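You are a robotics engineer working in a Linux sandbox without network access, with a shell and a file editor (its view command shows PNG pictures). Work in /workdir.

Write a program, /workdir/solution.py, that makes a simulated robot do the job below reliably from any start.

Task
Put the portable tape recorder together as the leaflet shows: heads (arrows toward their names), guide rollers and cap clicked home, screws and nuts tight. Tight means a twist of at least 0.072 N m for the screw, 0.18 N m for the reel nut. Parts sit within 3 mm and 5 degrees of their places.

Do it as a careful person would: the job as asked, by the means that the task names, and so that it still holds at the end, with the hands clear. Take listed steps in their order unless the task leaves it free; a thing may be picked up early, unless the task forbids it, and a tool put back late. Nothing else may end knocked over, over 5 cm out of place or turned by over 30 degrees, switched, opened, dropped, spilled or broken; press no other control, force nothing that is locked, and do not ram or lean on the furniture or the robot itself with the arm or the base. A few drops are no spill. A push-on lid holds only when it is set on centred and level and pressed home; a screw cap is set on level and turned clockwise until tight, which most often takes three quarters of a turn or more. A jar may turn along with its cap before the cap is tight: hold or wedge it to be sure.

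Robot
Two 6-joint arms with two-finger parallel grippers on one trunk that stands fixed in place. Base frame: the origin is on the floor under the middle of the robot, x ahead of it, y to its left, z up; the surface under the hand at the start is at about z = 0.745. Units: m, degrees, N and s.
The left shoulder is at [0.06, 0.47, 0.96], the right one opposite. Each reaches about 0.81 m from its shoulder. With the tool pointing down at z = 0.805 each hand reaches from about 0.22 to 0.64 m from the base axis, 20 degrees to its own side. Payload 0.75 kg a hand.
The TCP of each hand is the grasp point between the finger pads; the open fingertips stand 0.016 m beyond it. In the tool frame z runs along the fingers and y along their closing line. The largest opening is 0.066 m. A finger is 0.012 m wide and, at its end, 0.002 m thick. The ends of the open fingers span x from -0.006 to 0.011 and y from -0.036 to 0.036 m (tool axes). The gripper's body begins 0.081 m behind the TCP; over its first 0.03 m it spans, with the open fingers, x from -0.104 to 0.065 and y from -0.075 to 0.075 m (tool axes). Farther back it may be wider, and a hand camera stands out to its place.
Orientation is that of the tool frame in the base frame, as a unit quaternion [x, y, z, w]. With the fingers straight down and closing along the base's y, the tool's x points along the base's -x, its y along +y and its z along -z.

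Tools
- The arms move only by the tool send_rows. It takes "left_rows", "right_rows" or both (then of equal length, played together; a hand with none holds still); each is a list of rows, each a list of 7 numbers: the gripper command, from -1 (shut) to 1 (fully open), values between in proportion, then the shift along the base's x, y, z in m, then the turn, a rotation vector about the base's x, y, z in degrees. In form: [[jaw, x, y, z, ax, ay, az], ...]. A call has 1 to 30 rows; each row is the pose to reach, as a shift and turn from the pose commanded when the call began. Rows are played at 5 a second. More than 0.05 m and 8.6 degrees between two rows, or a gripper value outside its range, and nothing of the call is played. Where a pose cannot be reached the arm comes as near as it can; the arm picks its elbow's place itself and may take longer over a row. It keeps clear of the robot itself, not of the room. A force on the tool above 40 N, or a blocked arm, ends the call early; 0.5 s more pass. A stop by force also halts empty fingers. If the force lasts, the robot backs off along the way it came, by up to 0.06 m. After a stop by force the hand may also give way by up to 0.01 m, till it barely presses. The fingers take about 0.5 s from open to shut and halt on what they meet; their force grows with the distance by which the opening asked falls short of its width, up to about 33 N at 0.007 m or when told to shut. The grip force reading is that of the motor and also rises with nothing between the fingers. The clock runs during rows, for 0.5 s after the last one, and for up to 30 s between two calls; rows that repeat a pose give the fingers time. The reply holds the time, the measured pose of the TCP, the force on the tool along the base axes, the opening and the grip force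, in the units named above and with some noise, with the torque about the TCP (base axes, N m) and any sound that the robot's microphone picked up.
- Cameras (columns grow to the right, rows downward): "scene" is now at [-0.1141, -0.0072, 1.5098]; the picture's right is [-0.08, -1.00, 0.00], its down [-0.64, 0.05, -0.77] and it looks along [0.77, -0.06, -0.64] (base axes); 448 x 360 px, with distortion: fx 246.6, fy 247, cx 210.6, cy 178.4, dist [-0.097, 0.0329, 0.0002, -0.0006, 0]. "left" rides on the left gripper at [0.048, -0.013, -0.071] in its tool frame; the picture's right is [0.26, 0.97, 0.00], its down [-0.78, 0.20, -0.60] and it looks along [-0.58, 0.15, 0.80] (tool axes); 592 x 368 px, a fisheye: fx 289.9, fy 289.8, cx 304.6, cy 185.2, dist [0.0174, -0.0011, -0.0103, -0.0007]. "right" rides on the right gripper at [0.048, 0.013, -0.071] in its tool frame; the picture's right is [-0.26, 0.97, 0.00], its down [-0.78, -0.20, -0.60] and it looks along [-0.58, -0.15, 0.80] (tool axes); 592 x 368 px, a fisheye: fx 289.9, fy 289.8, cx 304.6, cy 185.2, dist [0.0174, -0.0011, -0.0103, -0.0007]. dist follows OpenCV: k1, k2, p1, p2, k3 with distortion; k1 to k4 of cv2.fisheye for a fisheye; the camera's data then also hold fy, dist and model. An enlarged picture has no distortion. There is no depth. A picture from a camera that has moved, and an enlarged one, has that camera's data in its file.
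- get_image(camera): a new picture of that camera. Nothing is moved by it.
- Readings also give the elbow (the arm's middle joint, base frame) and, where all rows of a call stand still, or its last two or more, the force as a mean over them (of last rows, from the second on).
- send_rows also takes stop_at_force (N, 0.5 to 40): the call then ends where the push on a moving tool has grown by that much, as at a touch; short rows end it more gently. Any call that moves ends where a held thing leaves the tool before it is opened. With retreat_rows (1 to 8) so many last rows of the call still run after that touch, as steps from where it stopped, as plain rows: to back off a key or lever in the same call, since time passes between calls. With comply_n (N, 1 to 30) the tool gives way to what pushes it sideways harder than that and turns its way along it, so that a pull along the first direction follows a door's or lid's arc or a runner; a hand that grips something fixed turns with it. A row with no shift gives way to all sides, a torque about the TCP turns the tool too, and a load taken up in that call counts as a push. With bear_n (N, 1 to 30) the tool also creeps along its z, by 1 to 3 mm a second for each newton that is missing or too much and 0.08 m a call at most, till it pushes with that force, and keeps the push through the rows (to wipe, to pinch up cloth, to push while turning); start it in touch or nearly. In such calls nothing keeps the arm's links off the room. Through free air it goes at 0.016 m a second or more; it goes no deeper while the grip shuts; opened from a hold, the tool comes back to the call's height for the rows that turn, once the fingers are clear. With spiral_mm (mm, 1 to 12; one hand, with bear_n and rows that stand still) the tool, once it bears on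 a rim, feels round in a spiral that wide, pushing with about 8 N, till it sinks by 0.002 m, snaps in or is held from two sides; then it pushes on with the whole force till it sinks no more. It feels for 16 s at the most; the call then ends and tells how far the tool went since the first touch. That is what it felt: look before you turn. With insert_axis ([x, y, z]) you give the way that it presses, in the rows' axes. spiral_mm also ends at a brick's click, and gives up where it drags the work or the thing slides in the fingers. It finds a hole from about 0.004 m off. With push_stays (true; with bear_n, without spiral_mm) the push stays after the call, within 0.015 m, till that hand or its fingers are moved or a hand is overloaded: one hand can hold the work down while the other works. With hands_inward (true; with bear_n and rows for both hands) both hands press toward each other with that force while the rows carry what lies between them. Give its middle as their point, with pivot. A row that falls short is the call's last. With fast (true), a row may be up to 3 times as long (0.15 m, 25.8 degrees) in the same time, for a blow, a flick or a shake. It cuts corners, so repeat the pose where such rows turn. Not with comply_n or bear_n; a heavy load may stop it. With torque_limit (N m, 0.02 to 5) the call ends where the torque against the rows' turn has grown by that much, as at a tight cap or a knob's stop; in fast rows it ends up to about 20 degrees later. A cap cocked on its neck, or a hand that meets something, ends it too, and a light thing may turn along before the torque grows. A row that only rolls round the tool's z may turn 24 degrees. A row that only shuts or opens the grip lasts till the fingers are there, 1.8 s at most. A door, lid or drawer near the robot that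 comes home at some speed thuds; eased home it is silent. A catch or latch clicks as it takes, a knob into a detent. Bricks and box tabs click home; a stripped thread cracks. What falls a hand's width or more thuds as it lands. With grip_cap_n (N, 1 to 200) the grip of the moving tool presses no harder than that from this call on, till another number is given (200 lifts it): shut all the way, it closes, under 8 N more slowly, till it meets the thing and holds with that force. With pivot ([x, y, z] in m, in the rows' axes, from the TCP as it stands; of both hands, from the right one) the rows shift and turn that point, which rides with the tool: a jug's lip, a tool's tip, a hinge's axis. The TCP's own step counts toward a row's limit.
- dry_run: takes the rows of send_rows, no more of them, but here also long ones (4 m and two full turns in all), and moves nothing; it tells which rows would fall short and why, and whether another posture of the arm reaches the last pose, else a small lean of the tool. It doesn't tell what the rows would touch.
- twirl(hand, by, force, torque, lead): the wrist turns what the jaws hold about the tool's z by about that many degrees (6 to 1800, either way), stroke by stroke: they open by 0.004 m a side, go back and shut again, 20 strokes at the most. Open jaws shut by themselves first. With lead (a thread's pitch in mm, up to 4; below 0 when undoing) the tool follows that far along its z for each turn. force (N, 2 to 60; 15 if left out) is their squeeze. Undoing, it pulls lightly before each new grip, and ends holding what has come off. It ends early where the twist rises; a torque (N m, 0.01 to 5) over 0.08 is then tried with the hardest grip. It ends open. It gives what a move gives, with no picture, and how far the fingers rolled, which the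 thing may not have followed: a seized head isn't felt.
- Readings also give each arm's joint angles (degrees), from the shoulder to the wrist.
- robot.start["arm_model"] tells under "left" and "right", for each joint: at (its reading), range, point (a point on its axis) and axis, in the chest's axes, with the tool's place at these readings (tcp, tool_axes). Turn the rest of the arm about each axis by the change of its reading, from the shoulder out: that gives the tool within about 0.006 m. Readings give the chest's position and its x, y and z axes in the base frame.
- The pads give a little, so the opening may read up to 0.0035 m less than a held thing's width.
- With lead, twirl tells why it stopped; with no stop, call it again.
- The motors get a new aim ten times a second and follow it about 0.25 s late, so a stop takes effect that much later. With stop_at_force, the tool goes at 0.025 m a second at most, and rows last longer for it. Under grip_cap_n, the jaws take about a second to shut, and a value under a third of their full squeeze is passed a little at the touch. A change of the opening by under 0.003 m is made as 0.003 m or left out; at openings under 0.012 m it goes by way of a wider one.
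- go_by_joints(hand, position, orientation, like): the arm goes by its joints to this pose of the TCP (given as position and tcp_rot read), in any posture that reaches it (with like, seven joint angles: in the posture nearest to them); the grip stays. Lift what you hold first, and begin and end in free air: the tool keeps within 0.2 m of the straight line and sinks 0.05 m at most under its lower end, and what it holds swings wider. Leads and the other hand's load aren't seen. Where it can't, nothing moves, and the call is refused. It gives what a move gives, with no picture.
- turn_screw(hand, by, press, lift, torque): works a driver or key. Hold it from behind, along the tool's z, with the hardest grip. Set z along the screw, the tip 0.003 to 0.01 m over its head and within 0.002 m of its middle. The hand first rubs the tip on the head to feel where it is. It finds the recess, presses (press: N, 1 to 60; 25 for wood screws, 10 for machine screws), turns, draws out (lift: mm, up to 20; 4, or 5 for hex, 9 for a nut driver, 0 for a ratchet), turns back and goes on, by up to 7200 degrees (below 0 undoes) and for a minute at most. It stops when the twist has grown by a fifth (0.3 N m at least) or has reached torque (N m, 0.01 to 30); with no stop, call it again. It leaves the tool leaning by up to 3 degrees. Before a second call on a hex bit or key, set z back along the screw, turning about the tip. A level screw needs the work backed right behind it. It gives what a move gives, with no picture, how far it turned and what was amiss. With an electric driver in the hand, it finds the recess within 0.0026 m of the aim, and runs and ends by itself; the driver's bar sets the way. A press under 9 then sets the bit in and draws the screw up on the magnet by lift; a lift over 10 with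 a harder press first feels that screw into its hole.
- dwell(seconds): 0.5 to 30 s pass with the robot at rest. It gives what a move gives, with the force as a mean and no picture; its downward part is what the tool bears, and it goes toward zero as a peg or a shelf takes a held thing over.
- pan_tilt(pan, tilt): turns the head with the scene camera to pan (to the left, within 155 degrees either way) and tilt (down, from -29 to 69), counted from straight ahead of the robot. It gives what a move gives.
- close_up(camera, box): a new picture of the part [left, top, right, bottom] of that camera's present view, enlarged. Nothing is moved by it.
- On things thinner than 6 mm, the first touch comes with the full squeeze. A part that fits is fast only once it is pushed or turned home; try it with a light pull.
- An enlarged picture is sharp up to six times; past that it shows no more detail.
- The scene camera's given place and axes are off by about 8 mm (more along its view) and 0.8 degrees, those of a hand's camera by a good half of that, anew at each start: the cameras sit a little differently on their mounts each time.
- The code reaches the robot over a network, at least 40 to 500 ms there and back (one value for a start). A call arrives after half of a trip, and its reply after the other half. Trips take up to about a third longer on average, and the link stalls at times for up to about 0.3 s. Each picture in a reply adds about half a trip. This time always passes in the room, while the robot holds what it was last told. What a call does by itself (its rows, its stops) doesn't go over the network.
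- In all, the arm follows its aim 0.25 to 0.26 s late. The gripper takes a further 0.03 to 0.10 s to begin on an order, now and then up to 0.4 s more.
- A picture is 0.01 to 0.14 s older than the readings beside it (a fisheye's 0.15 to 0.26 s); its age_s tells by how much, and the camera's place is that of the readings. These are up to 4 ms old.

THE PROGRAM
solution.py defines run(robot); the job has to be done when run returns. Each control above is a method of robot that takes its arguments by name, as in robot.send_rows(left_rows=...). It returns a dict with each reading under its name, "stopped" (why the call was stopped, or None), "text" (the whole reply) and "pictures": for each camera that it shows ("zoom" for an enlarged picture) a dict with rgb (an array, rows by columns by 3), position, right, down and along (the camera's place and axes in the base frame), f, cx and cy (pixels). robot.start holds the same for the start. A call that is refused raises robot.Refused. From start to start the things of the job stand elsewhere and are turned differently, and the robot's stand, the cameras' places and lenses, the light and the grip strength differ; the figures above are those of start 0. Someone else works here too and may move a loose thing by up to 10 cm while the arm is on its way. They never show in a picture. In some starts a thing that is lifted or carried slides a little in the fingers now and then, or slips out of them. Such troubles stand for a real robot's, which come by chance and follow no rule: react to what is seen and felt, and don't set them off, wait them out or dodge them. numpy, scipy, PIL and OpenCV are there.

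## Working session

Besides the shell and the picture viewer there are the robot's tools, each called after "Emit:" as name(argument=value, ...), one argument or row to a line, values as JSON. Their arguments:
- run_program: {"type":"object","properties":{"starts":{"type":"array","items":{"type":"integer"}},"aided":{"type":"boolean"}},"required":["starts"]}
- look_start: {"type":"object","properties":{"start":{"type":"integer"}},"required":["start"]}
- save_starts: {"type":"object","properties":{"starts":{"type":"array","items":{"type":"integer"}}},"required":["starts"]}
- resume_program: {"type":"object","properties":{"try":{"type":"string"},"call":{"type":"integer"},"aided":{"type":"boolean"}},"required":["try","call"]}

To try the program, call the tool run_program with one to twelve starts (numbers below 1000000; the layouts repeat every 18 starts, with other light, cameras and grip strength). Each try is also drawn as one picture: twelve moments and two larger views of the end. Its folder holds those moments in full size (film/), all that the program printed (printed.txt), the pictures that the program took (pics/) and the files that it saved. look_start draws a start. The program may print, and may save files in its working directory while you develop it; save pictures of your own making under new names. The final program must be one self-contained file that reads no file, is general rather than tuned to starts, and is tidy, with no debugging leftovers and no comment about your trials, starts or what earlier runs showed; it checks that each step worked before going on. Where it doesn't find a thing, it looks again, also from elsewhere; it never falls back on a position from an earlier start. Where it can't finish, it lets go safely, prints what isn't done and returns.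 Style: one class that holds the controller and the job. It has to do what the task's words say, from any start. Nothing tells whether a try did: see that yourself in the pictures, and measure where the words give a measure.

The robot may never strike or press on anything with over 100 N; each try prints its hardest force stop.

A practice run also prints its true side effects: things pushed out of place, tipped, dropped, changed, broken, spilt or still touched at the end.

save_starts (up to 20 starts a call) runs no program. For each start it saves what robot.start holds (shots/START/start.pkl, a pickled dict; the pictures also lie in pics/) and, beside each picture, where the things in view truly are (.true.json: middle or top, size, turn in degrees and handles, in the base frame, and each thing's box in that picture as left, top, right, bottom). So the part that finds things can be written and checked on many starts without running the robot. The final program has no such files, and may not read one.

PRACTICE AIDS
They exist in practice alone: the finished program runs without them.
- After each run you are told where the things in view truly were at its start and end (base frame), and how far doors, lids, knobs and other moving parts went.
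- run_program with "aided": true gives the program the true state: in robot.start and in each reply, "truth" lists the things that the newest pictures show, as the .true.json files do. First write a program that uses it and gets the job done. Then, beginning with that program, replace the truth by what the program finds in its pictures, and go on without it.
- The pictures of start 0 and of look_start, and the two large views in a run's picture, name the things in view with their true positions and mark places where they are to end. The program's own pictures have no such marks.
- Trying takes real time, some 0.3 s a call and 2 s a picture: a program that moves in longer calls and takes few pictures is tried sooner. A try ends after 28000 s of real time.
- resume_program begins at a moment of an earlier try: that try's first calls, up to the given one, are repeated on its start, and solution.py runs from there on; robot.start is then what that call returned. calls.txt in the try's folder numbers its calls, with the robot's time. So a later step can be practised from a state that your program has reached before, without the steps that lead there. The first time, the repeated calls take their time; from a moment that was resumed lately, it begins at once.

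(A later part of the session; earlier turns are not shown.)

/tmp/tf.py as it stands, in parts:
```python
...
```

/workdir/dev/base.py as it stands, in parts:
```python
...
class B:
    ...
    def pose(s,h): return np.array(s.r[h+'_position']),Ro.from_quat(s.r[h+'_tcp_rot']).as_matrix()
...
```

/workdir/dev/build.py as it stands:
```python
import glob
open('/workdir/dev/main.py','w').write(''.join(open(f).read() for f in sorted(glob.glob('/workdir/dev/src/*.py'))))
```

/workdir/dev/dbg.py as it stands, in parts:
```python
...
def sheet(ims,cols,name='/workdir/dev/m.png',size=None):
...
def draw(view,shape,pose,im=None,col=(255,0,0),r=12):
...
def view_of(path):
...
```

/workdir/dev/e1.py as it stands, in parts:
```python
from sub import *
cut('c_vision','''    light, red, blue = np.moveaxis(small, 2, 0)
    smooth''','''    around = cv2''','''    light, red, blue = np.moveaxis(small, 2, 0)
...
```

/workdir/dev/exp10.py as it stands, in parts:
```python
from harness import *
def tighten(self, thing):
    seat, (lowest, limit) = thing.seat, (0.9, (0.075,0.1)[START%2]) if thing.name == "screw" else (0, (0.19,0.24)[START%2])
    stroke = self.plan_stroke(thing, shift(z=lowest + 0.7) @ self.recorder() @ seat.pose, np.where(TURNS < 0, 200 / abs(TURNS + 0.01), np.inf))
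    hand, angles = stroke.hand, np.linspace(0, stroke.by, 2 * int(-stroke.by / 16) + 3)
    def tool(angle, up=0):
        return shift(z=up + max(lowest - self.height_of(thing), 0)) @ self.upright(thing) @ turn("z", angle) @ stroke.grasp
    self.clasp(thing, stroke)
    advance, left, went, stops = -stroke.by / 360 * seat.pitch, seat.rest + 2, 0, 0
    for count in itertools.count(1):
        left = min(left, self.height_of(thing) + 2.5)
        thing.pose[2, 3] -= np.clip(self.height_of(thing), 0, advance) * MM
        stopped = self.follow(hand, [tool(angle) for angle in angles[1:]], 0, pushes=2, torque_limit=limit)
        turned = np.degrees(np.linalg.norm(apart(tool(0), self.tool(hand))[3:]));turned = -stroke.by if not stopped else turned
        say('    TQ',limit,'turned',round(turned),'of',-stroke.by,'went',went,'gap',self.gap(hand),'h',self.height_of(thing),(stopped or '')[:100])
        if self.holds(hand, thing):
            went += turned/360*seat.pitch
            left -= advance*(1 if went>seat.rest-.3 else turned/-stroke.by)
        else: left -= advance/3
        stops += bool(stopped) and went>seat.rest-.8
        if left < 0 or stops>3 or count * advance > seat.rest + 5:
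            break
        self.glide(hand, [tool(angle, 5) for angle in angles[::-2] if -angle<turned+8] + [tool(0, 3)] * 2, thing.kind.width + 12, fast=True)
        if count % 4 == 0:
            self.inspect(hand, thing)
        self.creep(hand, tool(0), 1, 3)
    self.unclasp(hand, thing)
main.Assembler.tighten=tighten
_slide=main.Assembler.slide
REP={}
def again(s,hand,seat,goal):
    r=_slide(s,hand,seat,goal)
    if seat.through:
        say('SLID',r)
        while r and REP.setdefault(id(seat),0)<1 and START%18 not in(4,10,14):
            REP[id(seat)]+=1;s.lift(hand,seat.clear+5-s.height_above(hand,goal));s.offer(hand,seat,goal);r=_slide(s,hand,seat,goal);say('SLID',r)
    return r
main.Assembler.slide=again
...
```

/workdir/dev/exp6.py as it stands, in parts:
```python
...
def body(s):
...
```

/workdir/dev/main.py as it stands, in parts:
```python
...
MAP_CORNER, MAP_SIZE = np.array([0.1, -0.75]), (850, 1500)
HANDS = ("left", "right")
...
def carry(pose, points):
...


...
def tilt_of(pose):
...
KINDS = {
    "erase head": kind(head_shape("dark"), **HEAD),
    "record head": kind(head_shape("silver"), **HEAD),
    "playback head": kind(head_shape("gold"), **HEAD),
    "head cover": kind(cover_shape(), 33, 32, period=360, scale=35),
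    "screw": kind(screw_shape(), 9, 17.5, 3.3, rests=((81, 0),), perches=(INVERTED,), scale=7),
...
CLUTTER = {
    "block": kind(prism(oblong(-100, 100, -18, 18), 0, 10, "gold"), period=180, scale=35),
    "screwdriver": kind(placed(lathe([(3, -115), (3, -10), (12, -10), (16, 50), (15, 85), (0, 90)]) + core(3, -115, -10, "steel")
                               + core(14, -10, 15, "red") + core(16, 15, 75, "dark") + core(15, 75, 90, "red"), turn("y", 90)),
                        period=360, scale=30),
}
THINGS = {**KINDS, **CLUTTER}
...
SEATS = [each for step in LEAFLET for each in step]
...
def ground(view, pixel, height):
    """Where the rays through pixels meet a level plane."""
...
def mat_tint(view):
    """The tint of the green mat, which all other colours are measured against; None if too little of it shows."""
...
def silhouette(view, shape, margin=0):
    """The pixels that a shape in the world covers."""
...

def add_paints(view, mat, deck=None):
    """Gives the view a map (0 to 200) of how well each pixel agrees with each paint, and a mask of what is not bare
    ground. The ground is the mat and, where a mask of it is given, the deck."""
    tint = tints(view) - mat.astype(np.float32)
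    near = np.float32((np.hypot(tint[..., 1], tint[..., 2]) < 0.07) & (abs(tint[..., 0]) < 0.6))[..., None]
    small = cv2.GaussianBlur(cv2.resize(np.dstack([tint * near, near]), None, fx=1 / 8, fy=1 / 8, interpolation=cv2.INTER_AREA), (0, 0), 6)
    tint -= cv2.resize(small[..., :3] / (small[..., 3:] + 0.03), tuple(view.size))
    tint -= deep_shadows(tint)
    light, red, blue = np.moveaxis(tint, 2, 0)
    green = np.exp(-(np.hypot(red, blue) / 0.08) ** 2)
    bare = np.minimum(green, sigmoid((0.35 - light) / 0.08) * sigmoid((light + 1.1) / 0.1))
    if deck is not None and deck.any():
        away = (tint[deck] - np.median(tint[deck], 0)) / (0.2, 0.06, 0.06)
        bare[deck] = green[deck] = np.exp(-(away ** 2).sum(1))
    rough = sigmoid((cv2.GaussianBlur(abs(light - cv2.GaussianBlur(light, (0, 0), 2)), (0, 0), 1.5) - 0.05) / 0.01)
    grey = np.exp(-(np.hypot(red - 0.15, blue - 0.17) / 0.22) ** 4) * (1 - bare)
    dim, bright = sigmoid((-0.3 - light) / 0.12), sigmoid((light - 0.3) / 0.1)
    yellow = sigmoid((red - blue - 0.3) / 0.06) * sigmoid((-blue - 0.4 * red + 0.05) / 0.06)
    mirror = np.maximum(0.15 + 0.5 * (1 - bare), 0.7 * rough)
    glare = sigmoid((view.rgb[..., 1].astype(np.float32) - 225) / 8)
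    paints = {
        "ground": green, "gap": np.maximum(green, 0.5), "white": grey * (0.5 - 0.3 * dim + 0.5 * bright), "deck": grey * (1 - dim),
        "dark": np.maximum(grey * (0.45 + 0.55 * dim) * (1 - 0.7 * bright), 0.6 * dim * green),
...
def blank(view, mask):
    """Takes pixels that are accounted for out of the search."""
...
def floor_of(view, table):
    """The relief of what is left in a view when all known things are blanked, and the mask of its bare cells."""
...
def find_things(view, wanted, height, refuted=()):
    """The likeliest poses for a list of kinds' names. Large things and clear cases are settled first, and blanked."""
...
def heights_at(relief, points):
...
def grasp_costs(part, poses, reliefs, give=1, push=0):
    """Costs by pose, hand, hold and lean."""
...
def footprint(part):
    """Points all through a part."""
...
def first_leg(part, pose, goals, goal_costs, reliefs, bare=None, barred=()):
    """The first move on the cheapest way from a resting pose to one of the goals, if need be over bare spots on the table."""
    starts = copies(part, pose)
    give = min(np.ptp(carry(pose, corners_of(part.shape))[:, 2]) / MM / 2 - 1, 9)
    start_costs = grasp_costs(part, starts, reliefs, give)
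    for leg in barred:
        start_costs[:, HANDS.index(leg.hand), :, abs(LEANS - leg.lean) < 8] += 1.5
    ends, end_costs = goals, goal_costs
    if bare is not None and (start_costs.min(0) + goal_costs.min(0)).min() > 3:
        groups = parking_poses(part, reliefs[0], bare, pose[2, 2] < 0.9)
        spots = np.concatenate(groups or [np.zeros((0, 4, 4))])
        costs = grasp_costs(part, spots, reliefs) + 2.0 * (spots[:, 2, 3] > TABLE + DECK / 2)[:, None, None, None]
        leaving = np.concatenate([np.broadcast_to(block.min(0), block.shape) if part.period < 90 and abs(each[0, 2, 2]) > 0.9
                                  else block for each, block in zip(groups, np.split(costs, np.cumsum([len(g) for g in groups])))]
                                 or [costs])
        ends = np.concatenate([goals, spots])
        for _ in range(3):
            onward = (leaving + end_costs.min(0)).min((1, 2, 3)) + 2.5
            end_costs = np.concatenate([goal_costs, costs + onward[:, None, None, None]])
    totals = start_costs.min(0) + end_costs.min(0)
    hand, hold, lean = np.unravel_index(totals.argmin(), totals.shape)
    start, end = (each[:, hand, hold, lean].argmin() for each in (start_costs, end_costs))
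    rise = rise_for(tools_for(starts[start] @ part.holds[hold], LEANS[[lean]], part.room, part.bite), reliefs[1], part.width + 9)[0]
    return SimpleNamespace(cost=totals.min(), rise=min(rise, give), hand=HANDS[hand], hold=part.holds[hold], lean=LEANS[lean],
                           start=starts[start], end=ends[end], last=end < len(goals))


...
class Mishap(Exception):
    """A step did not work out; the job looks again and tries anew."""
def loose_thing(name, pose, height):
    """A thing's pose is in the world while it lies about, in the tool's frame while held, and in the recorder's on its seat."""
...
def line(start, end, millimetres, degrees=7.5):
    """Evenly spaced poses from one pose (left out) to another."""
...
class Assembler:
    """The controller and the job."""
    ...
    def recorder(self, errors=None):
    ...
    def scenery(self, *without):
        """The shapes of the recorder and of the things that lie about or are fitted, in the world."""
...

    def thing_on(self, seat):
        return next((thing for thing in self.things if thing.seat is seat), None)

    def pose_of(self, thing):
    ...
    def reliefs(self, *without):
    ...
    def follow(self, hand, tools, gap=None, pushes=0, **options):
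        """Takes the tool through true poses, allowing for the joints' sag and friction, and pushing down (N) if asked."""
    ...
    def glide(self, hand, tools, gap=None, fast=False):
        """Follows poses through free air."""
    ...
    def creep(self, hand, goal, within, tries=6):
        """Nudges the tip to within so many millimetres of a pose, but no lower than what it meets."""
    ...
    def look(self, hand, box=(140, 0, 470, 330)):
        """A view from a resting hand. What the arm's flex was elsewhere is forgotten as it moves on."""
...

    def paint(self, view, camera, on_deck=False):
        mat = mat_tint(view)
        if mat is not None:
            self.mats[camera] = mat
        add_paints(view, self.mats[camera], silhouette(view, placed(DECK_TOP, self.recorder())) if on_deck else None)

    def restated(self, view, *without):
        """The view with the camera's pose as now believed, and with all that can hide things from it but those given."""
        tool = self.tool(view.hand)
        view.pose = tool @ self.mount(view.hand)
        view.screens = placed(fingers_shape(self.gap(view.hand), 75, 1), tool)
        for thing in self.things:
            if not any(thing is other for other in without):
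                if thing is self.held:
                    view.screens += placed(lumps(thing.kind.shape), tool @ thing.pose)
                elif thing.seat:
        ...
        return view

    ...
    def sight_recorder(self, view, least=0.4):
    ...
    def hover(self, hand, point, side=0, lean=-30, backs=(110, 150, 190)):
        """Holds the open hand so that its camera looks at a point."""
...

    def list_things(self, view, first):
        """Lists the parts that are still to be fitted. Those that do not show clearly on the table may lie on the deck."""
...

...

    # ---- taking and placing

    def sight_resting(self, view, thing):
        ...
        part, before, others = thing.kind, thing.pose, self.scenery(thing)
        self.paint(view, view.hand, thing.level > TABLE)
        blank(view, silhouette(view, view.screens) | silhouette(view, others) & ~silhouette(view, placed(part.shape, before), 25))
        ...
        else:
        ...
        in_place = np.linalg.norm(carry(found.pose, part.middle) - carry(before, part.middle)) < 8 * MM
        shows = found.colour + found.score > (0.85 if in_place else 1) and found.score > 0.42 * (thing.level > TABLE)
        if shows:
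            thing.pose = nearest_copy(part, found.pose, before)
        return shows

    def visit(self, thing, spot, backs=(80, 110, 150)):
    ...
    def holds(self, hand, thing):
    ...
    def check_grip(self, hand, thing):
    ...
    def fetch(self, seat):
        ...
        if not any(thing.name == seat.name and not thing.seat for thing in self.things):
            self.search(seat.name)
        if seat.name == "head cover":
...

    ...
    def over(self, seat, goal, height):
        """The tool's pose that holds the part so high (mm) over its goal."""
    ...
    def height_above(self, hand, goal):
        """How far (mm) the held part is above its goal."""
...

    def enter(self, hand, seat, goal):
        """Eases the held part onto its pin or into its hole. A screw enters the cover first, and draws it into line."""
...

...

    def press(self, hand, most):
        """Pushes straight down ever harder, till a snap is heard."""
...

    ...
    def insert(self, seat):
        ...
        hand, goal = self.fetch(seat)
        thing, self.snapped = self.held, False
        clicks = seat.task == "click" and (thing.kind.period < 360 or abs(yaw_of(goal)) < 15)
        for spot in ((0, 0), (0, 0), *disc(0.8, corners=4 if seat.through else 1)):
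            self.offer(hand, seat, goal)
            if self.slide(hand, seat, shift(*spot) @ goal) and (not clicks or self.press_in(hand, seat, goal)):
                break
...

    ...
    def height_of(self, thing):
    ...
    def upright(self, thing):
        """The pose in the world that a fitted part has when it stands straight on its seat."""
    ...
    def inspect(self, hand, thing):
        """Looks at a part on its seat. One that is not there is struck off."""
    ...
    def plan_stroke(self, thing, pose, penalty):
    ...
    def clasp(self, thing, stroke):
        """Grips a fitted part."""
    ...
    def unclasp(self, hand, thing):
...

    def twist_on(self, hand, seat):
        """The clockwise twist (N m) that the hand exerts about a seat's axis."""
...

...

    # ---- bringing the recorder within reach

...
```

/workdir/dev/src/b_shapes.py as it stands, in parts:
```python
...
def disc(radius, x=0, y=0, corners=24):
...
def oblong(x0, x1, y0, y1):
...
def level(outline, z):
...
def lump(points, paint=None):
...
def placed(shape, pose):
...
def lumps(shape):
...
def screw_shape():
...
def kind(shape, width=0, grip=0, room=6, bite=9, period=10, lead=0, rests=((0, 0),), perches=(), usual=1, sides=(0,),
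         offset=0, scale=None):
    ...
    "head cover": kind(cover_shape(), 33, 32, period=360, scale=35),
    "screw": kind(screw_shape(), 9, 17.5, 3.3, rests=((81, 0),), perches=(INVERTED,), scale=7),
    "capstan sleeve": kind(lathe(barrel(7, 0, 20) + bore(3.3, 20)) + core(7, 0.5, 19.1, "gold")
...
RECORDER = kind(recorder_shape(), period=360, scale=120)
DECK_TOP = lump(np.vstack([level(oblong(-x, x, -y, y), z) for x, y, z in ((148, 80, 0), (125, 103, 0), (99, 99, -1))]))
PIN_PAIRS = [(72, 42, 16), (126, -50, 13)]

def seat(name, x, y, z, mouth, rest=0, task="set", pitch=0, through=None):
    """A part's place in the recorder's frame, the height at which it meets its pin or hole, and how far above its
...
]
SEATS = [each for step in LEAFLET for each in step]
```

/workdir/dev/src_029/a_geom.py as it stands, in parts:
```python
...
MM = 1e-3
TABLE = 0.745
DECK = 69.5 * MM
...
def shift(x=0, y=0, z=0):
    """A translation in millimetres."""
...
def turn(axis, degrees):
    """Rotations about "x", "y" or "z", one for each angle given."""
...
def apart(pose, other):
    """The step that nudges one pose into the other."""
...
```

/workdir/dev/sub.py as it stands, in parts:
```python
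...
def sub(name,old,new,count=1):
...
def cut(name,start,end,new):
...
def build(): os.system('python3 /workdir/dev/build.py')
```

```bash
cd /workdir/dev; cp -r src src_030; cat sub.py; python3 - <<'E'
from sub import *
cut('f_job','    def twist_on(self','    # ---- bringing the recorder within reach','''    def tighten(self, thing):
        """Turns a screw or nut clockwise, stroke by stroke, till it withstands ever more twist three times running, or till
        it has been turned on well past the length of its thread, with the fingers slipping on it."""
        seat, (lowest, twist) = thing.seat, THREADS[thing.name]
        penalty = np.where(TURNS < 0, 200 / abs(TURNS + 0.01), np.inf)
        stroke = self.plan_stroke(thing, shift(z=lowest + 0.7) @ self.recorder() @ seat.pose, penalty)
        hand, angles = stroke.hand, np.linspace(0, stroke.by, 2 * int(-stroke.by / 16) + 3)

        def tool(angle, up=0):
            return shift(z=up + max(lowest - self.height_of(thing), 0)) @ self.upright(thing) @ turn("z", angle) @ stroke.grasp

        self.clasp(thing, stroke)
        advance, left, streak, withstood = -stroke.by / 360 * seat.pitch, seat.rest + 2, 0, False
        for count in itertools.count(1):
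            left = min(left, self.height_of(thing) + 2.5)
            thing.pose[2, 3] -= np.clip(self.height_of(thing), 0, advance) * MM
            path = [tool(angle) for angle in angles]
            stopped = self.follow(hand, path[1:], 0, pushes=2, torque_limit=twist + 0.025 * streak) or ""
            reached = np.argmin([np.linalg.norm(apart(each, self.tool(hand))[3:]) for each in path])
            streak = (streak + 1) * ("torque" in stopped and self.height_of(thing) < 1.5)
            withstood |= streak > 0
            if self.holds(hand, thing):
                left -= advance
            elif stopped and self.height_of(thing) < 0.7 and reached > len(path) / 2:
                left -= advance / 2
            if left < 0 or streak > 2 or count * advance > seat.rest + 5:
                break
            self.glide(hand, [tool(angle, 5) for angle in angles[reached::-2]] + [tool(0, 3)] * 2, thing.kind.width + 12, fast=True)
            if count % 4 == 0:
                self.inspect(hand, thing)
            self.creep(hand, tool(0), 1, 3)
        self.unclasp(hand, thing)
        if self.height_of(thing) > 2 or not withstood and (left > 0 or thing.name == "reel nut"):
            raise Mishap(f"the {thing.name} is not tight yet")

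''')
cut('f_job','    def enter(self','    def press(self','''    def ease(self, hand, seat, goal):
        """Takes a screw through the cover, which it draws into line, and down its hole by small steps, since a push on
        a caught screw tips it out of the fingers; False if it does not get down."""
        for aside, depth in ((self.aside(seat), 0.3), (self.aside(seat), 1.8), (np.eye(4), 1.8), (np.eye(4), 4.5)):
            self.creep(hand, aside @ self.over(seat, goal, seat.clear - depth), 0.45, 4)
        stalls = 0
        while (height := self.height_above(hand, goal)) > seat.rest + 1.5 and stalls < 2:
            self.creep(hand, self.over(seat, goal, height - 2.2), 0.6, 2)
            stalls += self.height_above(hand, goal) > height - 0.8
        return height < seat.rest + 3.5

    def slide(self, hand, seat, goal):
        """Lowers the held part to where it rests; False if it does not get there. A part that is caught at the mouth is
        moved in circles; farther down it is pushed harder."""
        radii, pushes, mouth = [1.2, 2.2, 3], [6, 10, 15], seat.clear - 4
        for depth in (0.5, 2.8):
            self.creep(hand, self.over(seat, goal, max(seat.clear - depth, seat.rest)), 0.6, 4)
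        while (height := self.height_above(hand, goal)) > seat.rest + 1:
            self.check_grip(hand, self.held)
            self.follow(hand, line(self.over(seat, goal, height), self.over(seat, goal, max(height - 5, seat.rest - 3)), 2))
            now = self.height_above(hand, goal)
            if now > max(height - 1.5, seat.rest + 1):
                if now > mouth and radii:
                    circle = disc(radii.pop(0), corners=8)
                    spots = (*circle / 2, *circle, (0, 0))
                    self.follow(hand, [shift(*spot) @ self.over(seat, goal, now - 1) for spot in spots], pushes=3)
                elif now <= mouth and pushes:
                    self.follow(hand, [self.over(seat, goal, now - 1)] * 3, pushes=pushes.pop(0))
                else:
                    return now < seat.rest + 3.5
        return True

''')
sub('f_job','''        thing, self.snapped = self.held, False
        clicks = seat''','''        thing, lower, self.snapped = self.held, self.ease if seat.through else self.slide, False
        clicks = seat''')
sub('f_job','''            if self.slide(hand, seat, shift(*spot) @ goal) and (not clicks''','''            if lower(hand, seat, shift(*spot) @ goal) and (not clicks''')
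sub('b_shapes','kind(screw_shape(), 9, 17.5, 3.3,','kind(screw_shape(), 9, 17.5, 4.2,')
sub('b_shapes','''PIN_PAIRS = [''','''COVER_TOP = lump(np.vstack([level(oblong(-74, 74, -15.5, 15.5), z) for z in (33, 34)]))
PIN_PAIRS = [''')
sub('b_shapes','''SEATS = [each for step in LEAFLET for each in step]''','''SEATS = [each for step in LEAFLET for each in step]

# How far (mm) above its place the fingers stop following a part down its thread, and the twist (N m) that shows it tight.
THREADS = {"screw": (1.8, 0.075), "reel nut": (0, 0.2)}''')
sub('d_plan','''    start_costs = grasp_costs(part, starts, reliefs, give)
''','''    if part.period < 90 and abs(pose[2, 2]) < 0.9:
        give = min(give, part.room - 3)
    start_costs = grasp_costs(part, starts, reliefs, give)
''')
# ledges
sub('e_robot','''    def thing_on(self, seat):''','''    def ledges(self):
        """The level faces of the recorder on which a loose part may lie, by their heights."""
        ledges = {TABLE + DECK: placed(DECK_TOP, self.recorder())}
        for thing in self.things:
            if thing.seat and thing.name == "head cover":
                ledges[TABLE + DECK + COVER] = placed(COVER_TOP, self.pose_of(thing))
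        return ledges

    def thing_on(self, seat):''')
cut('e_robot','    def paint(self','    def restated(self','''    def paint(self, view, camera, height=TABLE):
        """Sorts a view's colours, taking the table or a ledge for its ground."""
        mat = mat_tint(view)
        if mat is not None:
            self.mats[camera] = mat
        add_paints(view, self.mats[camera], self.ledge_mask(view, height) if height > TABLE else None)

    def ledge_mask(self, view, height, margin=0):
        higher = [body for body in self.scenery() if body.points[:, 2].max() > height + 3 * MM and not body.loose]
        return silhouette(view, self.ledges().get(height, [])) & ~silhouette(view, view.screens + higher, margin)

''')
E
grep -n "DECK" src/a_geom.py; sed -n 1,40p src/a_geom.py
```

```text
"""usage: from sub import sub; sub('e_robot', old, new)"""
import glob,os
def sub(name,old,new,count=1):
    p=glob.glob(f'/workdir/dev/src/{name}*.py')[0] if '/' not in name else name
    s=open(p).read();assert s.count(old)>=1,('missing',old[:70]);assert count!=1 or s.count(old)==1,('many',old[:70])
    open(p,'w').write(s.replace(old,new))
def cut(name,start,end,new):
    p=glob.glob(f'/workdir/dev/src/{name}*.py')[0] if '/' not in name else name
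    s=open(p).read();a=s.index(start);b=s.index(end,a+1) if end else len(s);open(p,'w').write(s[:a]+new+s[b:])
def build(): os.system('python3 /workdir/dev/build.py')
19:DECK = 69.5 * MM
"""Assembles the portable tape recorder with two arms, guided by models fitted to the cameras' pictures.

Poses are 4 x 4 matrices in metres. Shapes are written in millimetres, angles in degrees; joint angles are radians.
"""
import itertools
from collections import Counter
from contextlib import suppress
from types import SimpleNamespace

import cv2
import numpy as np
from scipy import fft
from scipy.optimize import lsq_linear
from scipy.spatial import ConvexHull
from scipy.spatial.transform import Rotation

MM = 1e-3
TABLE = 0.745
DECK = 69.5 * MM
TRUNK_FRONT, TRUNK_TOP = 0.183, 0.865
SIDE_TABLE = ((24, 0.865), (120, 0.95))  # millimetres past the table's right edge, and the height to keep above there
MAP_CORNER, MAP_SIZE = np.array([0.1, -0.75]), (850, 1500)
HANDS = ("left", "right")


# ---------------------------------------------------------------- poses

def frame(axes=np.eye(3), origin=(0, 0, 0)):
    pose = np.eye(4)
    pose[:3, :3], pose[:3, 3] = axes, origin
    return pose


def shift(x=0, y=0, z=0):
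    """A translation in millimetres."""
    return frame(origin=np.array([x, y, z], float) * MM)


def turn(axis, degrees):
    """Rotations about "x", "y" or "z", one for each angle given."""
```

```bash
cd /workdir/dev; python3 - <<'E'
from sub import *
sub('a_geom','DECK = 69.5 * MM\n','DECK, COVER = 69.5 * MM, 34 * MM\n')
sub('e_robot','''        higher = [body for body in self.scenery() if body.points[:, 2].max() > height + 3 * MM and not body.loose]
''','''        """The pixels in which a ledge is not hidden by the fingers or by what is fixed to the recorder."""
        fixed = self.scenery(*(thing for thing in self.things if not thing.seat))
        higher = [body for body in fixed if body.points[:, 2].max() > height + 3 * MM]
''')
cut('e_robot','    def list_things(self','    # ---- taking and placing','''    def things_on(self, view, camera, names, height):
        """Finds things on the table or on a ledge: their names, their fits and that height."""
        margin = 3 if camera == "scene" else 7
        self.paint(view, camera, height)
        blank(view, ~self.ledge_mask(view, height, margin) if height > TABLE else silhouette(view, view.screens + self.scenery(), margin))
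        return [(name, each, height) for name, each in find_things(view, names, height, self.refuted)]

    def list_things(self, view, first):
        """Lists the parts that are still to be fitted. Those that do not show clearly on the table may lie on the deck,
        but from this far a screw there cannot be told from a pin's shadow."""
        wanted = [seat.name for seat in SEATS if not self.thing_on(seat)]
        blank(view, silhouette(view, self.scenery(), 3))
        found = [(name, each, TABLE) for name, each in find_things(view, wanted + list(CLUTTER), TABLE, self.refuted)]
        self.floor, self.bare = floor_of(view, view.table)
        unsure = Counter(wanted) - Counter(name for name, each, _ in found if each.merit > 1.15) - Counter(screw=2)
        if unsure and not first:
            found += self.things_on(view, "scene", unsure.elements(), TABLE + DECK)
        wanted += CLUTTER
        for name, each, height in sorted(found, key=lambda option: -option[1].merit):
            if name in wanted:
                wanted.remove(name)
                self.things.append(loose_thing(name, each.pose, height))

    def search(self, seat):
        """Looks for a seat's part with the hands' cameras, where the head's may not see it: on the recorder, then around it."""
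        x, y, _ = self.recorder()[:3, 3]
        above = carry(self.recorder(), level([seat.pose[:2, 3] / MM, (-70, -10), (70, -10)], 0))
        beside = [(x + ahead, y + side * aside, TABLE) for side in (1, -1) for ahead, aside in ((0, 0.24), (0.16, 0.12))]
        for spot in np.array([*above, *beside[:2], *((0.29, aside, TABLE) for aside in (0.35, 0.17, 0, -0.17, -0.35)), *beside[2:]]):
            hand, on_recorder = HANDS[int(spot[1] < 0)], spot[2] > TABLE
            with suppress(Mishap):
                self.hover(hand, spot, backs=(120, 160) if on_recorder else (180, 220))
                view = self.look(hand, (130, 0, 480, 350))
                if on_recorder:
                    self.sight_recorder(view, 0.55)
                for height in [TABLE, *self.ledges()] if on_recorder else [TABLE]:
                    for name, found, _ in self.things_on(self.restated(view), hand, [seat.name], height):
                        if found.merit > 1.1 and (height == TABLE or found.score > 0.45):
                            self.things.append(loose_thing(name, found.pose, height))
                            return
        raise Mishap(f"the {seat.name} is nowhere to be seen")

''')
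sub('e_robot','self.paint(view, view.hand, thing.level > TABLE)','self.paint(view, view.hand, thing.level)')
sub('e_robot','''        shows = found.colour + found.score > (0.85 if in_place else 1) and found.score > 0.42 * (thing.level > TABLE)
''','''        shows = found.colour + found.score > (0.85 if in_place else 1)
        if thing.level > TABLE:
            buried = heights_at(self.reliefs(thing)[0], carry(found.pose, footprint(part))) > thing.level + 5 * MM
            shows = shows and found.score > 0.42 and buried.mean() < 0.25
''')
sub('e_robot','self.search(seat.name)','self.search(seat)')
build()
E
cat dbg.py t_state.py; python3 -c "
from main import *
print(footprint(KINDS['screw']).shape)"
```

```text
import sys,pickle,time,glob,json; sys.path.insert(0,'/workdir/dev')
from main import *
import main
np.set_printoptions(precision=2,suppress=True,linewidth=200)
def sheet(ims,cols,name='/workdir/dev/m.png',size=None):
    if size: ims=[cv2.resize(i,size,interpolation=cv2.INTER_AREA) for i in ims]
    h=max(i.shape[0] for i in ims);w=max(i.shape[1] for i in ims);M=np.zeros((h*((len(ims)+cols-1)//cols),w*cols,3),np.uint8)
    for k,i in enumerate(ims): M[h*(k//cols):,w*(k%cols):][:i.shape[0],:i.shape[1]]=i
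    cv2.imwrite(name,M[...,::-1])
def draw(view,shape,pose,im=None,col=(255,0,0),r=12):
    im=(np.sqrt(view.rgb/255)*255).astype(np.uint8) if im is None else im
    p,_=outline(view,shape,pose,4,2000)
    for u in pixels(view,carry(pose,p)): cv2.circle(im,tuple(np.round(u*16).astype(int).tolist()),r,col,-1,cv2.LINE_AA,4)
    return im
def truth_of(s):
    th={}
    for f in glob.glob(f'/workdir/shots/{s%18}/pics/*.true.json'):
        d=json.load(open(f));d=d if isinstance(d,list) else d.get('things',d)
        for t in d: th[(t['name'],tuple(t['centre']))]=t
    return list(th.values())
def view_of(path):
    d=pickle.load(open('/workdir/runs/'+path+'.pkl','rb'))
    if 'jpg' in d: d['rgb']=np.ascontiguousarray(cv2.imdecode(d['jpg'],1)[...,::-1])
    v=make_view(d,d['pose'],placed(fingers_shape(d['gap'],75,1),d['tool']) if 'tool' in d else ());v.d=d;return v
def mmdeg(s): return (np.array(s)*[1e3,1e3,1e3,57.3,57.3,57.3]).round(1)
from harness import *
def load(path):
    s=main.Assembler.__new__(main.Assembler);restore(s,'/workdir/runs/'+path+'.pkl');return s
(26, 3)
```

```bash
cd /workdir/dev; cat > t_ledge.py <<'E'
from dbg import *
import re
def fake(path):
    v=view_of(path);d=v.d;s=Assembler.__new__(Assembler);s.mats=dict(d['mats']);s.surveyed=d['rec'];s.errors=np.zeros(36);s.refuted=[];s.floor=np.full(MAP_SIZE,TABLE,np.float32);s.held=None
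    s.things=[]
    for n,p,seat,held,done in d['things']:
        if not held: t=loose_thing(n,p,TABLE);t.seat=SEATS[seat-1] if seat else None;t.done=done;s.things.append(t)
    v.hand='left';return s,v
def go(path,names,ims=None,drop=None):
    s,v=fake(path)
    if drop: s.things=[t for t in s.things if not(t.seat is SEATS[drop])]
    v.screens+=[b for t in s.things if t.seat for b in placed(lumps(t.kind.shape),s.pose_of(t))]
    im=(np.sqrt(v.rgb/255)*255).astype(np.uint8);out=[]
    for h in s.ledges():
        for n in names:
            t=time.process_time()
            for name,f,_ in s.things_on(v,'left',[n],h):
                out.append('%s@%.3f m%.2f s%.2f t%d'%(name[:6],h,f.merit,f.score,tilt_of(f.pose))+(' <<<' if f.merit>1.1 and f.score>.45 else ''))
                if f.merit>1: draw(v,THINGS[name].shape,f.pose,im,(0,255,0),9)
        if ims is not None: ims.append(np.where(v.stuff[...,None],im,im//2))
    print(path,*out,flush=True)
if __name__=='__main__':
    ims=[]
    go('030_start169/v028',['screw'],ims,5);go('030_start173/v020',['screw'],ims,4);go('030_start173/v027',['screw'],ims);go('030_start169/v030',['screw'],ims)
    sheet(ims,4,size=(470,470))
E
python3 t_ledge.py
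```

```text
030_start169/v028 screw@0.815 m1.21 s0.54 t80 <<<
030_start173/v020 screw@0.815 m1.12 s0.30 t81
030_start173/v027 screw@0.815 m1.16 s0.36 t80
030_start169/v030
```

View /workdir/dev/m.png

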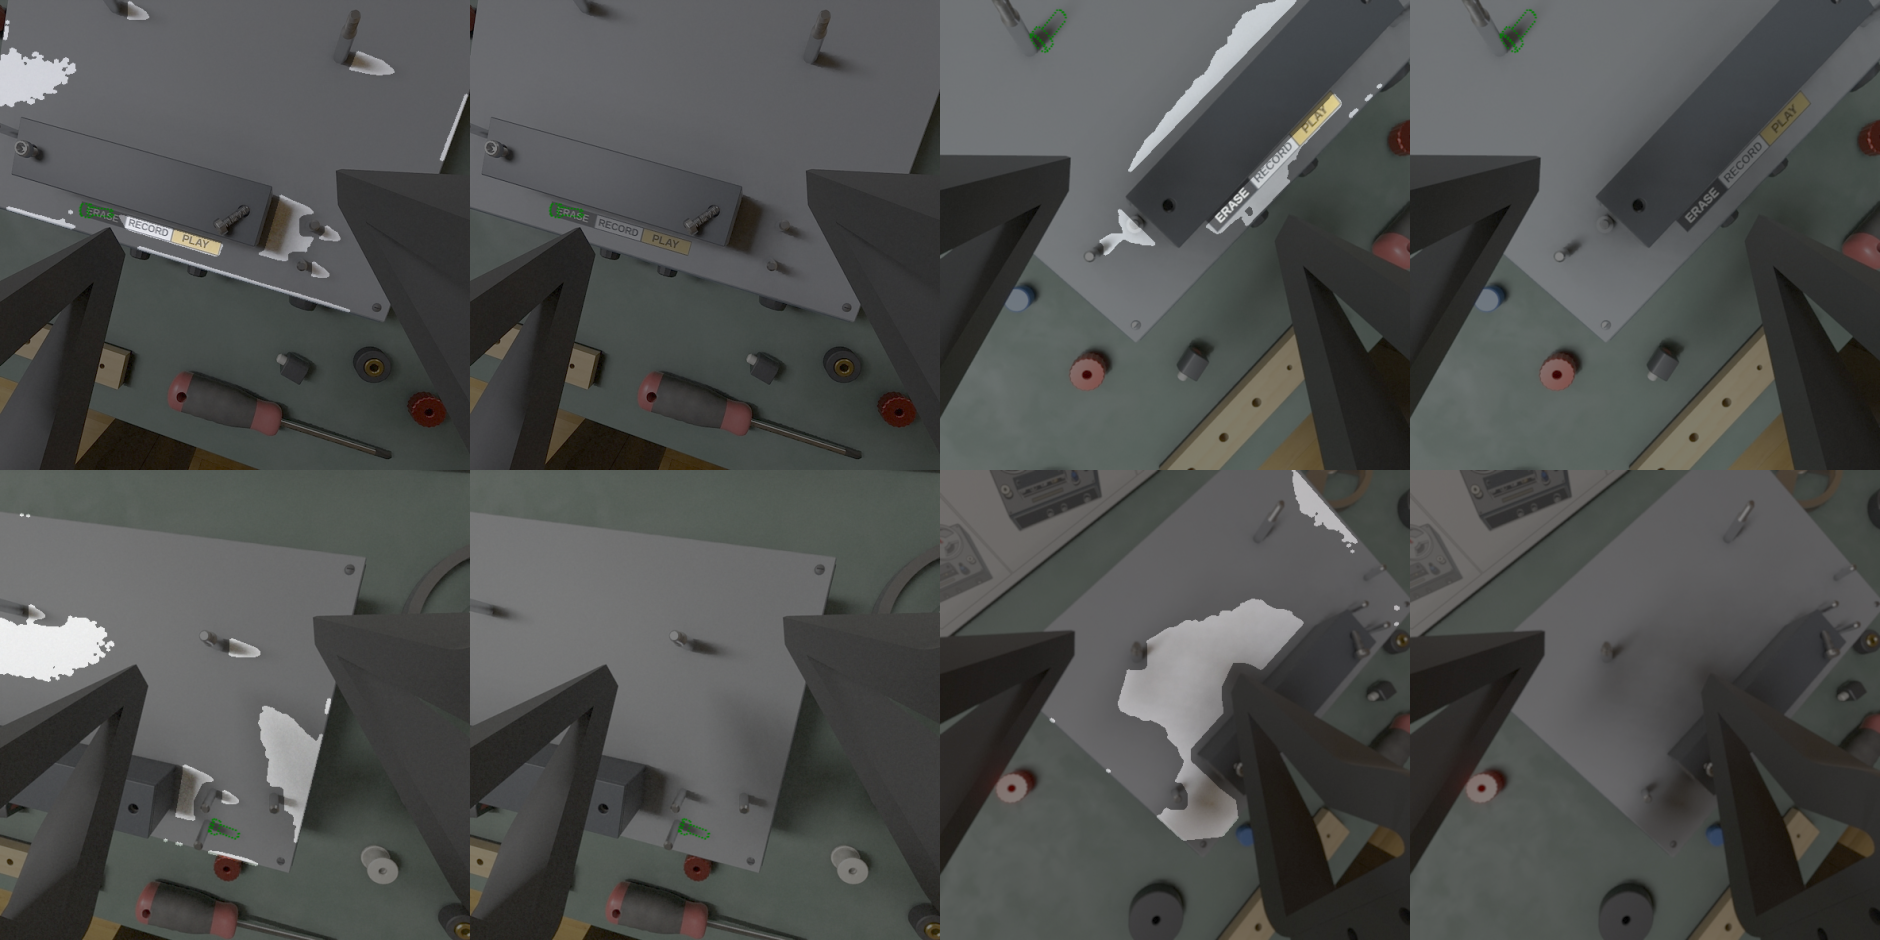

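```bash
cd /workdir/dev; python3 - <<'E'
from sub import *
cut('b_shapes','DECK_TOP = ','COVER_TOP = ','''DECK_TOP = [each for outline in (np.r_[oblong(-148, 148, -80, 80), oblong(-125, 125, 0, 103)], oblong(-130, -73, -101, -79),
                                 oblong(37, 130, -101, -79)) for each in lump(np.vstack([level(outline, z) for z in (-1, 0)]))]
''')
sub('e_robot','''        fixed = self.scenery(*(thing for thing in self.things if not thing.seat))
        higher = [body for body in fixed if body.points[:, 2].max() > height + 3 * MM]
        return silhouette(view, self.ledges().get(height, [])) & ~silhouette(view, view.screens + higher, margin)
''','''        fixed = view.screens + self.scenery(*(thing for thing in self.things if not thing.seat))
        higher = [body for body in fixed if body.points[:, 2].max() > height + 3 * MM]
        return silhouette(view, self.ledges().get(height, [])) & ~silhouette(view, higher, margin)
''')
sub('e_robot','''    def paint(self, view, camera, height=TABLE):
        """Sorts a view's colours, taking the table or a ledge for its ground."""''','''    def paint(self, view, camera, height=TABLE, names=()):
        """Sorts a view's colours, taking the table or a ledge for the ground of the things named."""''')
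sub('e_robot','self.ledge_mask(view, height) if height > TABLE else None)','self.ledge_mask(view, height) if height > TABLE else None, "screw" in names)')
sub('e_robot','self.paint(view, view.hand, thing.level)','self.paint(view, view.hand, thing.level, [thing.name])')
sub('e_robot','self.paint(view, camera, height)\n','self.paint(view, camera, height, names)\n')
sub('e_robot','unsure.elements(), TABLE + DECK)','list(unsure.elements()), TABLE + DECK)')
sub('c_vision','''def add_paints(view, mat, deck=None):
    """Gives the view a map (0 to 200) of how well each pixel agrees with each paint, and a mask of what is not bare
    ground. The ground is the mat and, where a mask of it is given, the deck."""''','''def sharp_spots(light):
    """The pixels on and closely between sharp edges, which shadows do not have."""
    bend = abs(cv2.GaussianBlur(light, (0, 0), 0.6) - cv2.GaussianBlur(light, (0, 0), 2))
    return cv2.morphologyEx(np.uint8(bend > 0.022), cv2.MORPH_CLOSE, cv2.getStructuringElement(cv2.MORPH_ELLIPSE, (13, 13))) > 0


def add_paints(view, mat, ledge=None, slender=False):
    """Gives the view a map (0 to 200) of how well each pixel agrees with each paint, and a mask of what is not bare
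    ground. The ground is the mat and, where a mask of it is given, a ledge; slender things show on that by their edges."""''')
sub('c_vision','''    if deck is not None and deck.any():
        away = (tint[deck] - np.median(tint[deck], 0)) / (0.2, 0.06, 0.06)
        bare[deck] = green[deck] = np.exp(-(away ** 2).sum(1))
''','''    if ledge is not None and ledge.any():
        away = (tint[ledge] - np.median(tint[ledge], 0)) / (0.2, 0.06, 0.06)
        bare[ledge] = green[ledge] = ~sharp_spots(light)[ledge] if slender else np.exp(-(away ** 2).sum(1))
''')
build()
E
python3 t_ledge.py
```

```text
030_start169/v028 screw@0.815 m1.14 s0.25 t179 screw@0.849 m1.03 s0.52 t80
030_start173/v020 screw@0.815 m1.20 s0.66 t179 <<< screw@0.849 m1.25 s0.26 t179
030_start173/v027 screw@0.815 m1.12 s0.28 t81 screw@0.849 m1.04 s0.24 t81
030_start169/v030 screw@0.849 m1.05 s0.49 t81
```

View /workdir/dev/m.png

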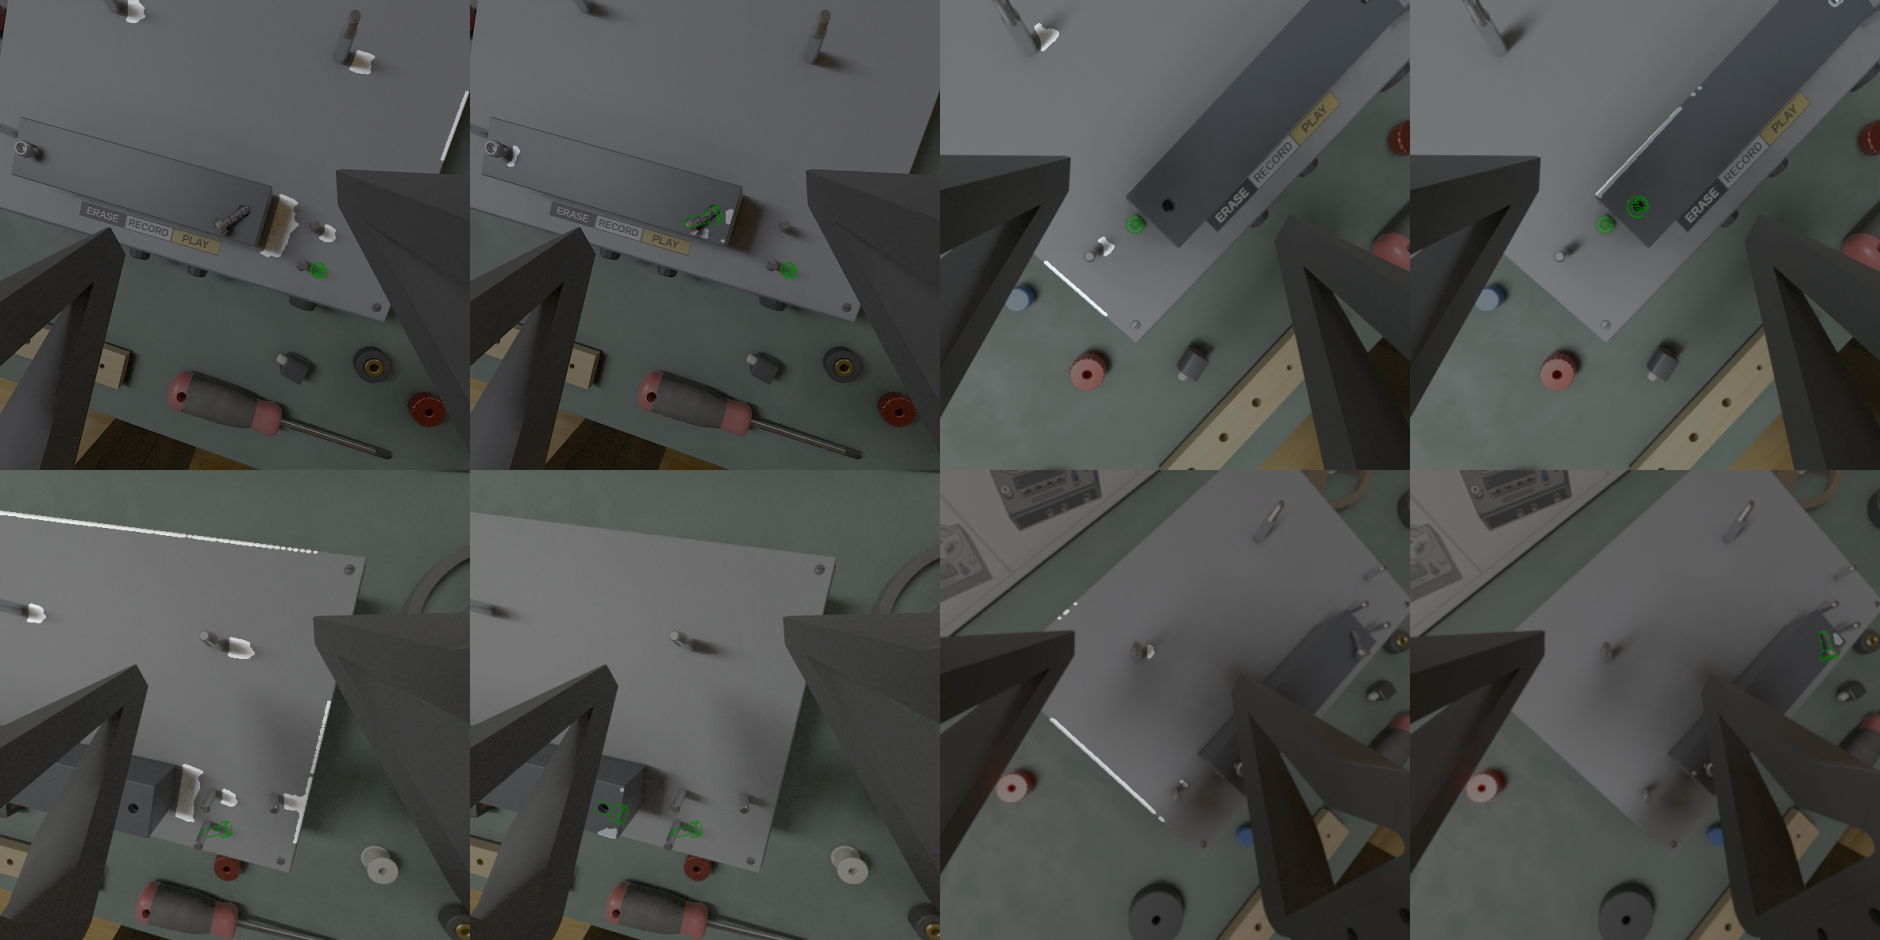

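```bash
cd /workdir/dev; python3 - <<'E'
from sub import *
sub('e_robot','''                    for name, found, _ in self.things_on(self.restated(view), hand, [seat.name], height):
                        if found.merit > 1.1 and (height == TABLE or found.score > 0.45):''','''                    for name, found, _ in self.things_on(self.restated(view), hand, [seat.name] * (1 + 2 * (height > TABLE)), height):
                        if found.merit > 1.1 if height == TABLE else found.merit > 1 and found.score > 0.45:''')
build()
E
sed -i "s/s.things_on(v,'left',\[n\],h)/s.things_on(v,'left',[n]*3,h)/; s/f.merit>1.1 and f.score>.45/f.merit>1 and f.score>.45/" t_ledge.py
cat > t_ledge2.py <<'E'
from t_ledge import *
k=int(sys.argv[1]);P=[]
for f in sorted(glob.glob('/workdir/runs/029*/log.txt')):
    L=[l for l in open(f)];R=f.split('/')[-2];v=None;got=set()
    P.append((R+'/v002',))
    for l in L:
        m=re.search(r'-> (v\d+)',l)
        if m: v=m[1]
        m=re.search(r'MEASURE (screw|guide roller|reel table) True',l)
        if m and m[1] not in got: got.add(m[1]);P.append((R+'/'+v,))
for p in P[k::2]: go(p[0],['screw','erase head','record head','guide roller'])
E
(timeout 550 python3 t_ledge2.py 0 > l0.txt &  timeout 550 python3 t_ledge2.py 1 > l1.txt; wait); cat l0.txt l1.txt | wc -l; cat l0.txt l1.txt | grep -o -E "^\S+|\S+ m\S+ s\S+ t\S+ <<<" | grep -B1 '<<<' | grep -v '^--' | tr '\n' ' '
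```

```text
36
029_start147/v002 screw@0.815 m1.20 s0.56 t80 <<< screw@0.815 m1.01 s0.45 t80 <<< 029_start150/v002 screw@0.815 m1.17 s0.48 t80 <<< 029_start156/v002 screw@0.815 m1.13 s0.47 t81 <<< 029_start158/v002 screw@0.815 m1.09 s0.51 t81 <<< screw@0.815 m1.01 s0.52 t81 <<< 
```

```bash
cd /workdir/dev; python3 - <<'E' | cut -c1-200
from t_ledge import *
for R in (147,150,156,158): go('029_start%d/v007'%R,['screw'])
E
cat l0.txt l1.txt | grep -v v002 | grep -o -E "\S+ m\S+ s\S+" | awk '{split($1,a,"@"); s=substr($3,2); m=substr($2,2); if(m>1 && s>mx[a[1]]) mx[a[1]]=s} END{for(k in mx) print k,mx[k]}'
```

```text
029_start147/v007 screw@0.815 m1.14 s0.26 t81 screw@0.815 m1.12 s0.30 t81
029_start150/v007 screw@0.815 m1.06 s0.36 t80
029_start156/v007 screw@0.815 m1.10 s0.34 t81 screw@0.815 m1.04 s0.26 t80
029_start158/v007 screw@0.815 m1.10 s0.27 t80 screw@0.815 m1.01 s0.30 t80
 0.33
record 0.34
screw 0.37
```

```bash
cd /workdir/runs; for d in 029*; do echo "$d $(grep -E 'END' $d/log.txt | cut -c1-60)"; grep -E "MISHAP|CRASH" $d/log.txt | cut -c1-110 | awk '{t=$1; $1=""; $2=""; if($0==p){n++} else {if(p) print "   ",t0,p,(n>1?"x"n:""); p=$0;n=1;t0=t}} END{if(p) print "   ",t0,p,(n>1?"x"n:"")}'; done; cat ../dev/full.py; cd /tmp/fake/start3 && timeout 500 python3 /workdir/dev/tf.py full >/dev/null; grep -E "CRASH|END|MISHAP" -A3 log.txt | head -40 | cut -c1-200
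```

```text
029_start144   3048 END 15 done; mishaps 5 cpu 229.63 MB 310
    2404   reel nut: the reel nut is not tight yet x5
029_start145   2345 END 17 done; mishaps 0 cpu 172.03 MB 313
029_start147   2925 END 17 done; mishaps 3 cpu 197.82 MB 311
    1463   guide roller: the guide roller is not where it was 
    2367   reel nut: the reel nut is not tight yet x2
029_start148   1526 END 4 done; mishaps 6 cpu 307.83 MB 340
    215   erase head: stopped in row 1 (right hand): the held thing left the tool; the commanded pose is n 
    1279   screw: the screw does not show on its place 
    1348   screw: there is no way to bring the screw to its place x2
    1459   screw: the screw is not where it was 
    1526   screw: the screw is not between the fingers 
029_start149   2553 END 17 done; mishaps 2 cpu 186.86 MB 312
    2072   reel nut: the reel nut is not tight yet x2
029_start150   2742 END 17 done; mishaps 1 cpu 190.26 MB 311
    617   screw: the screw is not between the fingers 
029_start153   2365 END 17 done; mishaps 0 cpu 168.13 MB 291
029_start154    335 END 0 done; mishaps 5 cpu 313.65 MB 351
    335   erase head: need at least one array to concatenate x5
029_start156   1043 END 5 done; mishaps 5 cpu 140.02 MB 327
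    683   screw: the screw does not show on its place 
    938   screw: the screw is not between the fingers 
    967   screw: the screw does not show on its place 
    1017   screw: the screw is not between the fingers 
    1043   screw: the screw does not show on its place 
029_start158    432 END 0 done; mishaps 5 cpu 197.93 MB 349
    119   erase head: the erase head is not where it was x2
    251   erase head: the erase head is nowhere to be seen x3
029_start159   2248 END 17 done; mishaps 0 cpu 159.75 MB 310
029_start160    676 END 4 done; mishaps 5 cpu 134.28 MB 312
    668   screw: the screw cannot be gripped on its place x5
from harness import *
def job(s):
    LIMIT.update(time=3500,mishaps=5);s.run()
run=guarded(job)
   576 CRASH Traceback (most recent call last):
  File "/workdir/dev/harness.py", line 130, in run
    try: job(s)
         ~~~^^^
--
   576 END 4 done; mishaps 0 cpu 66.05 MB 251
```

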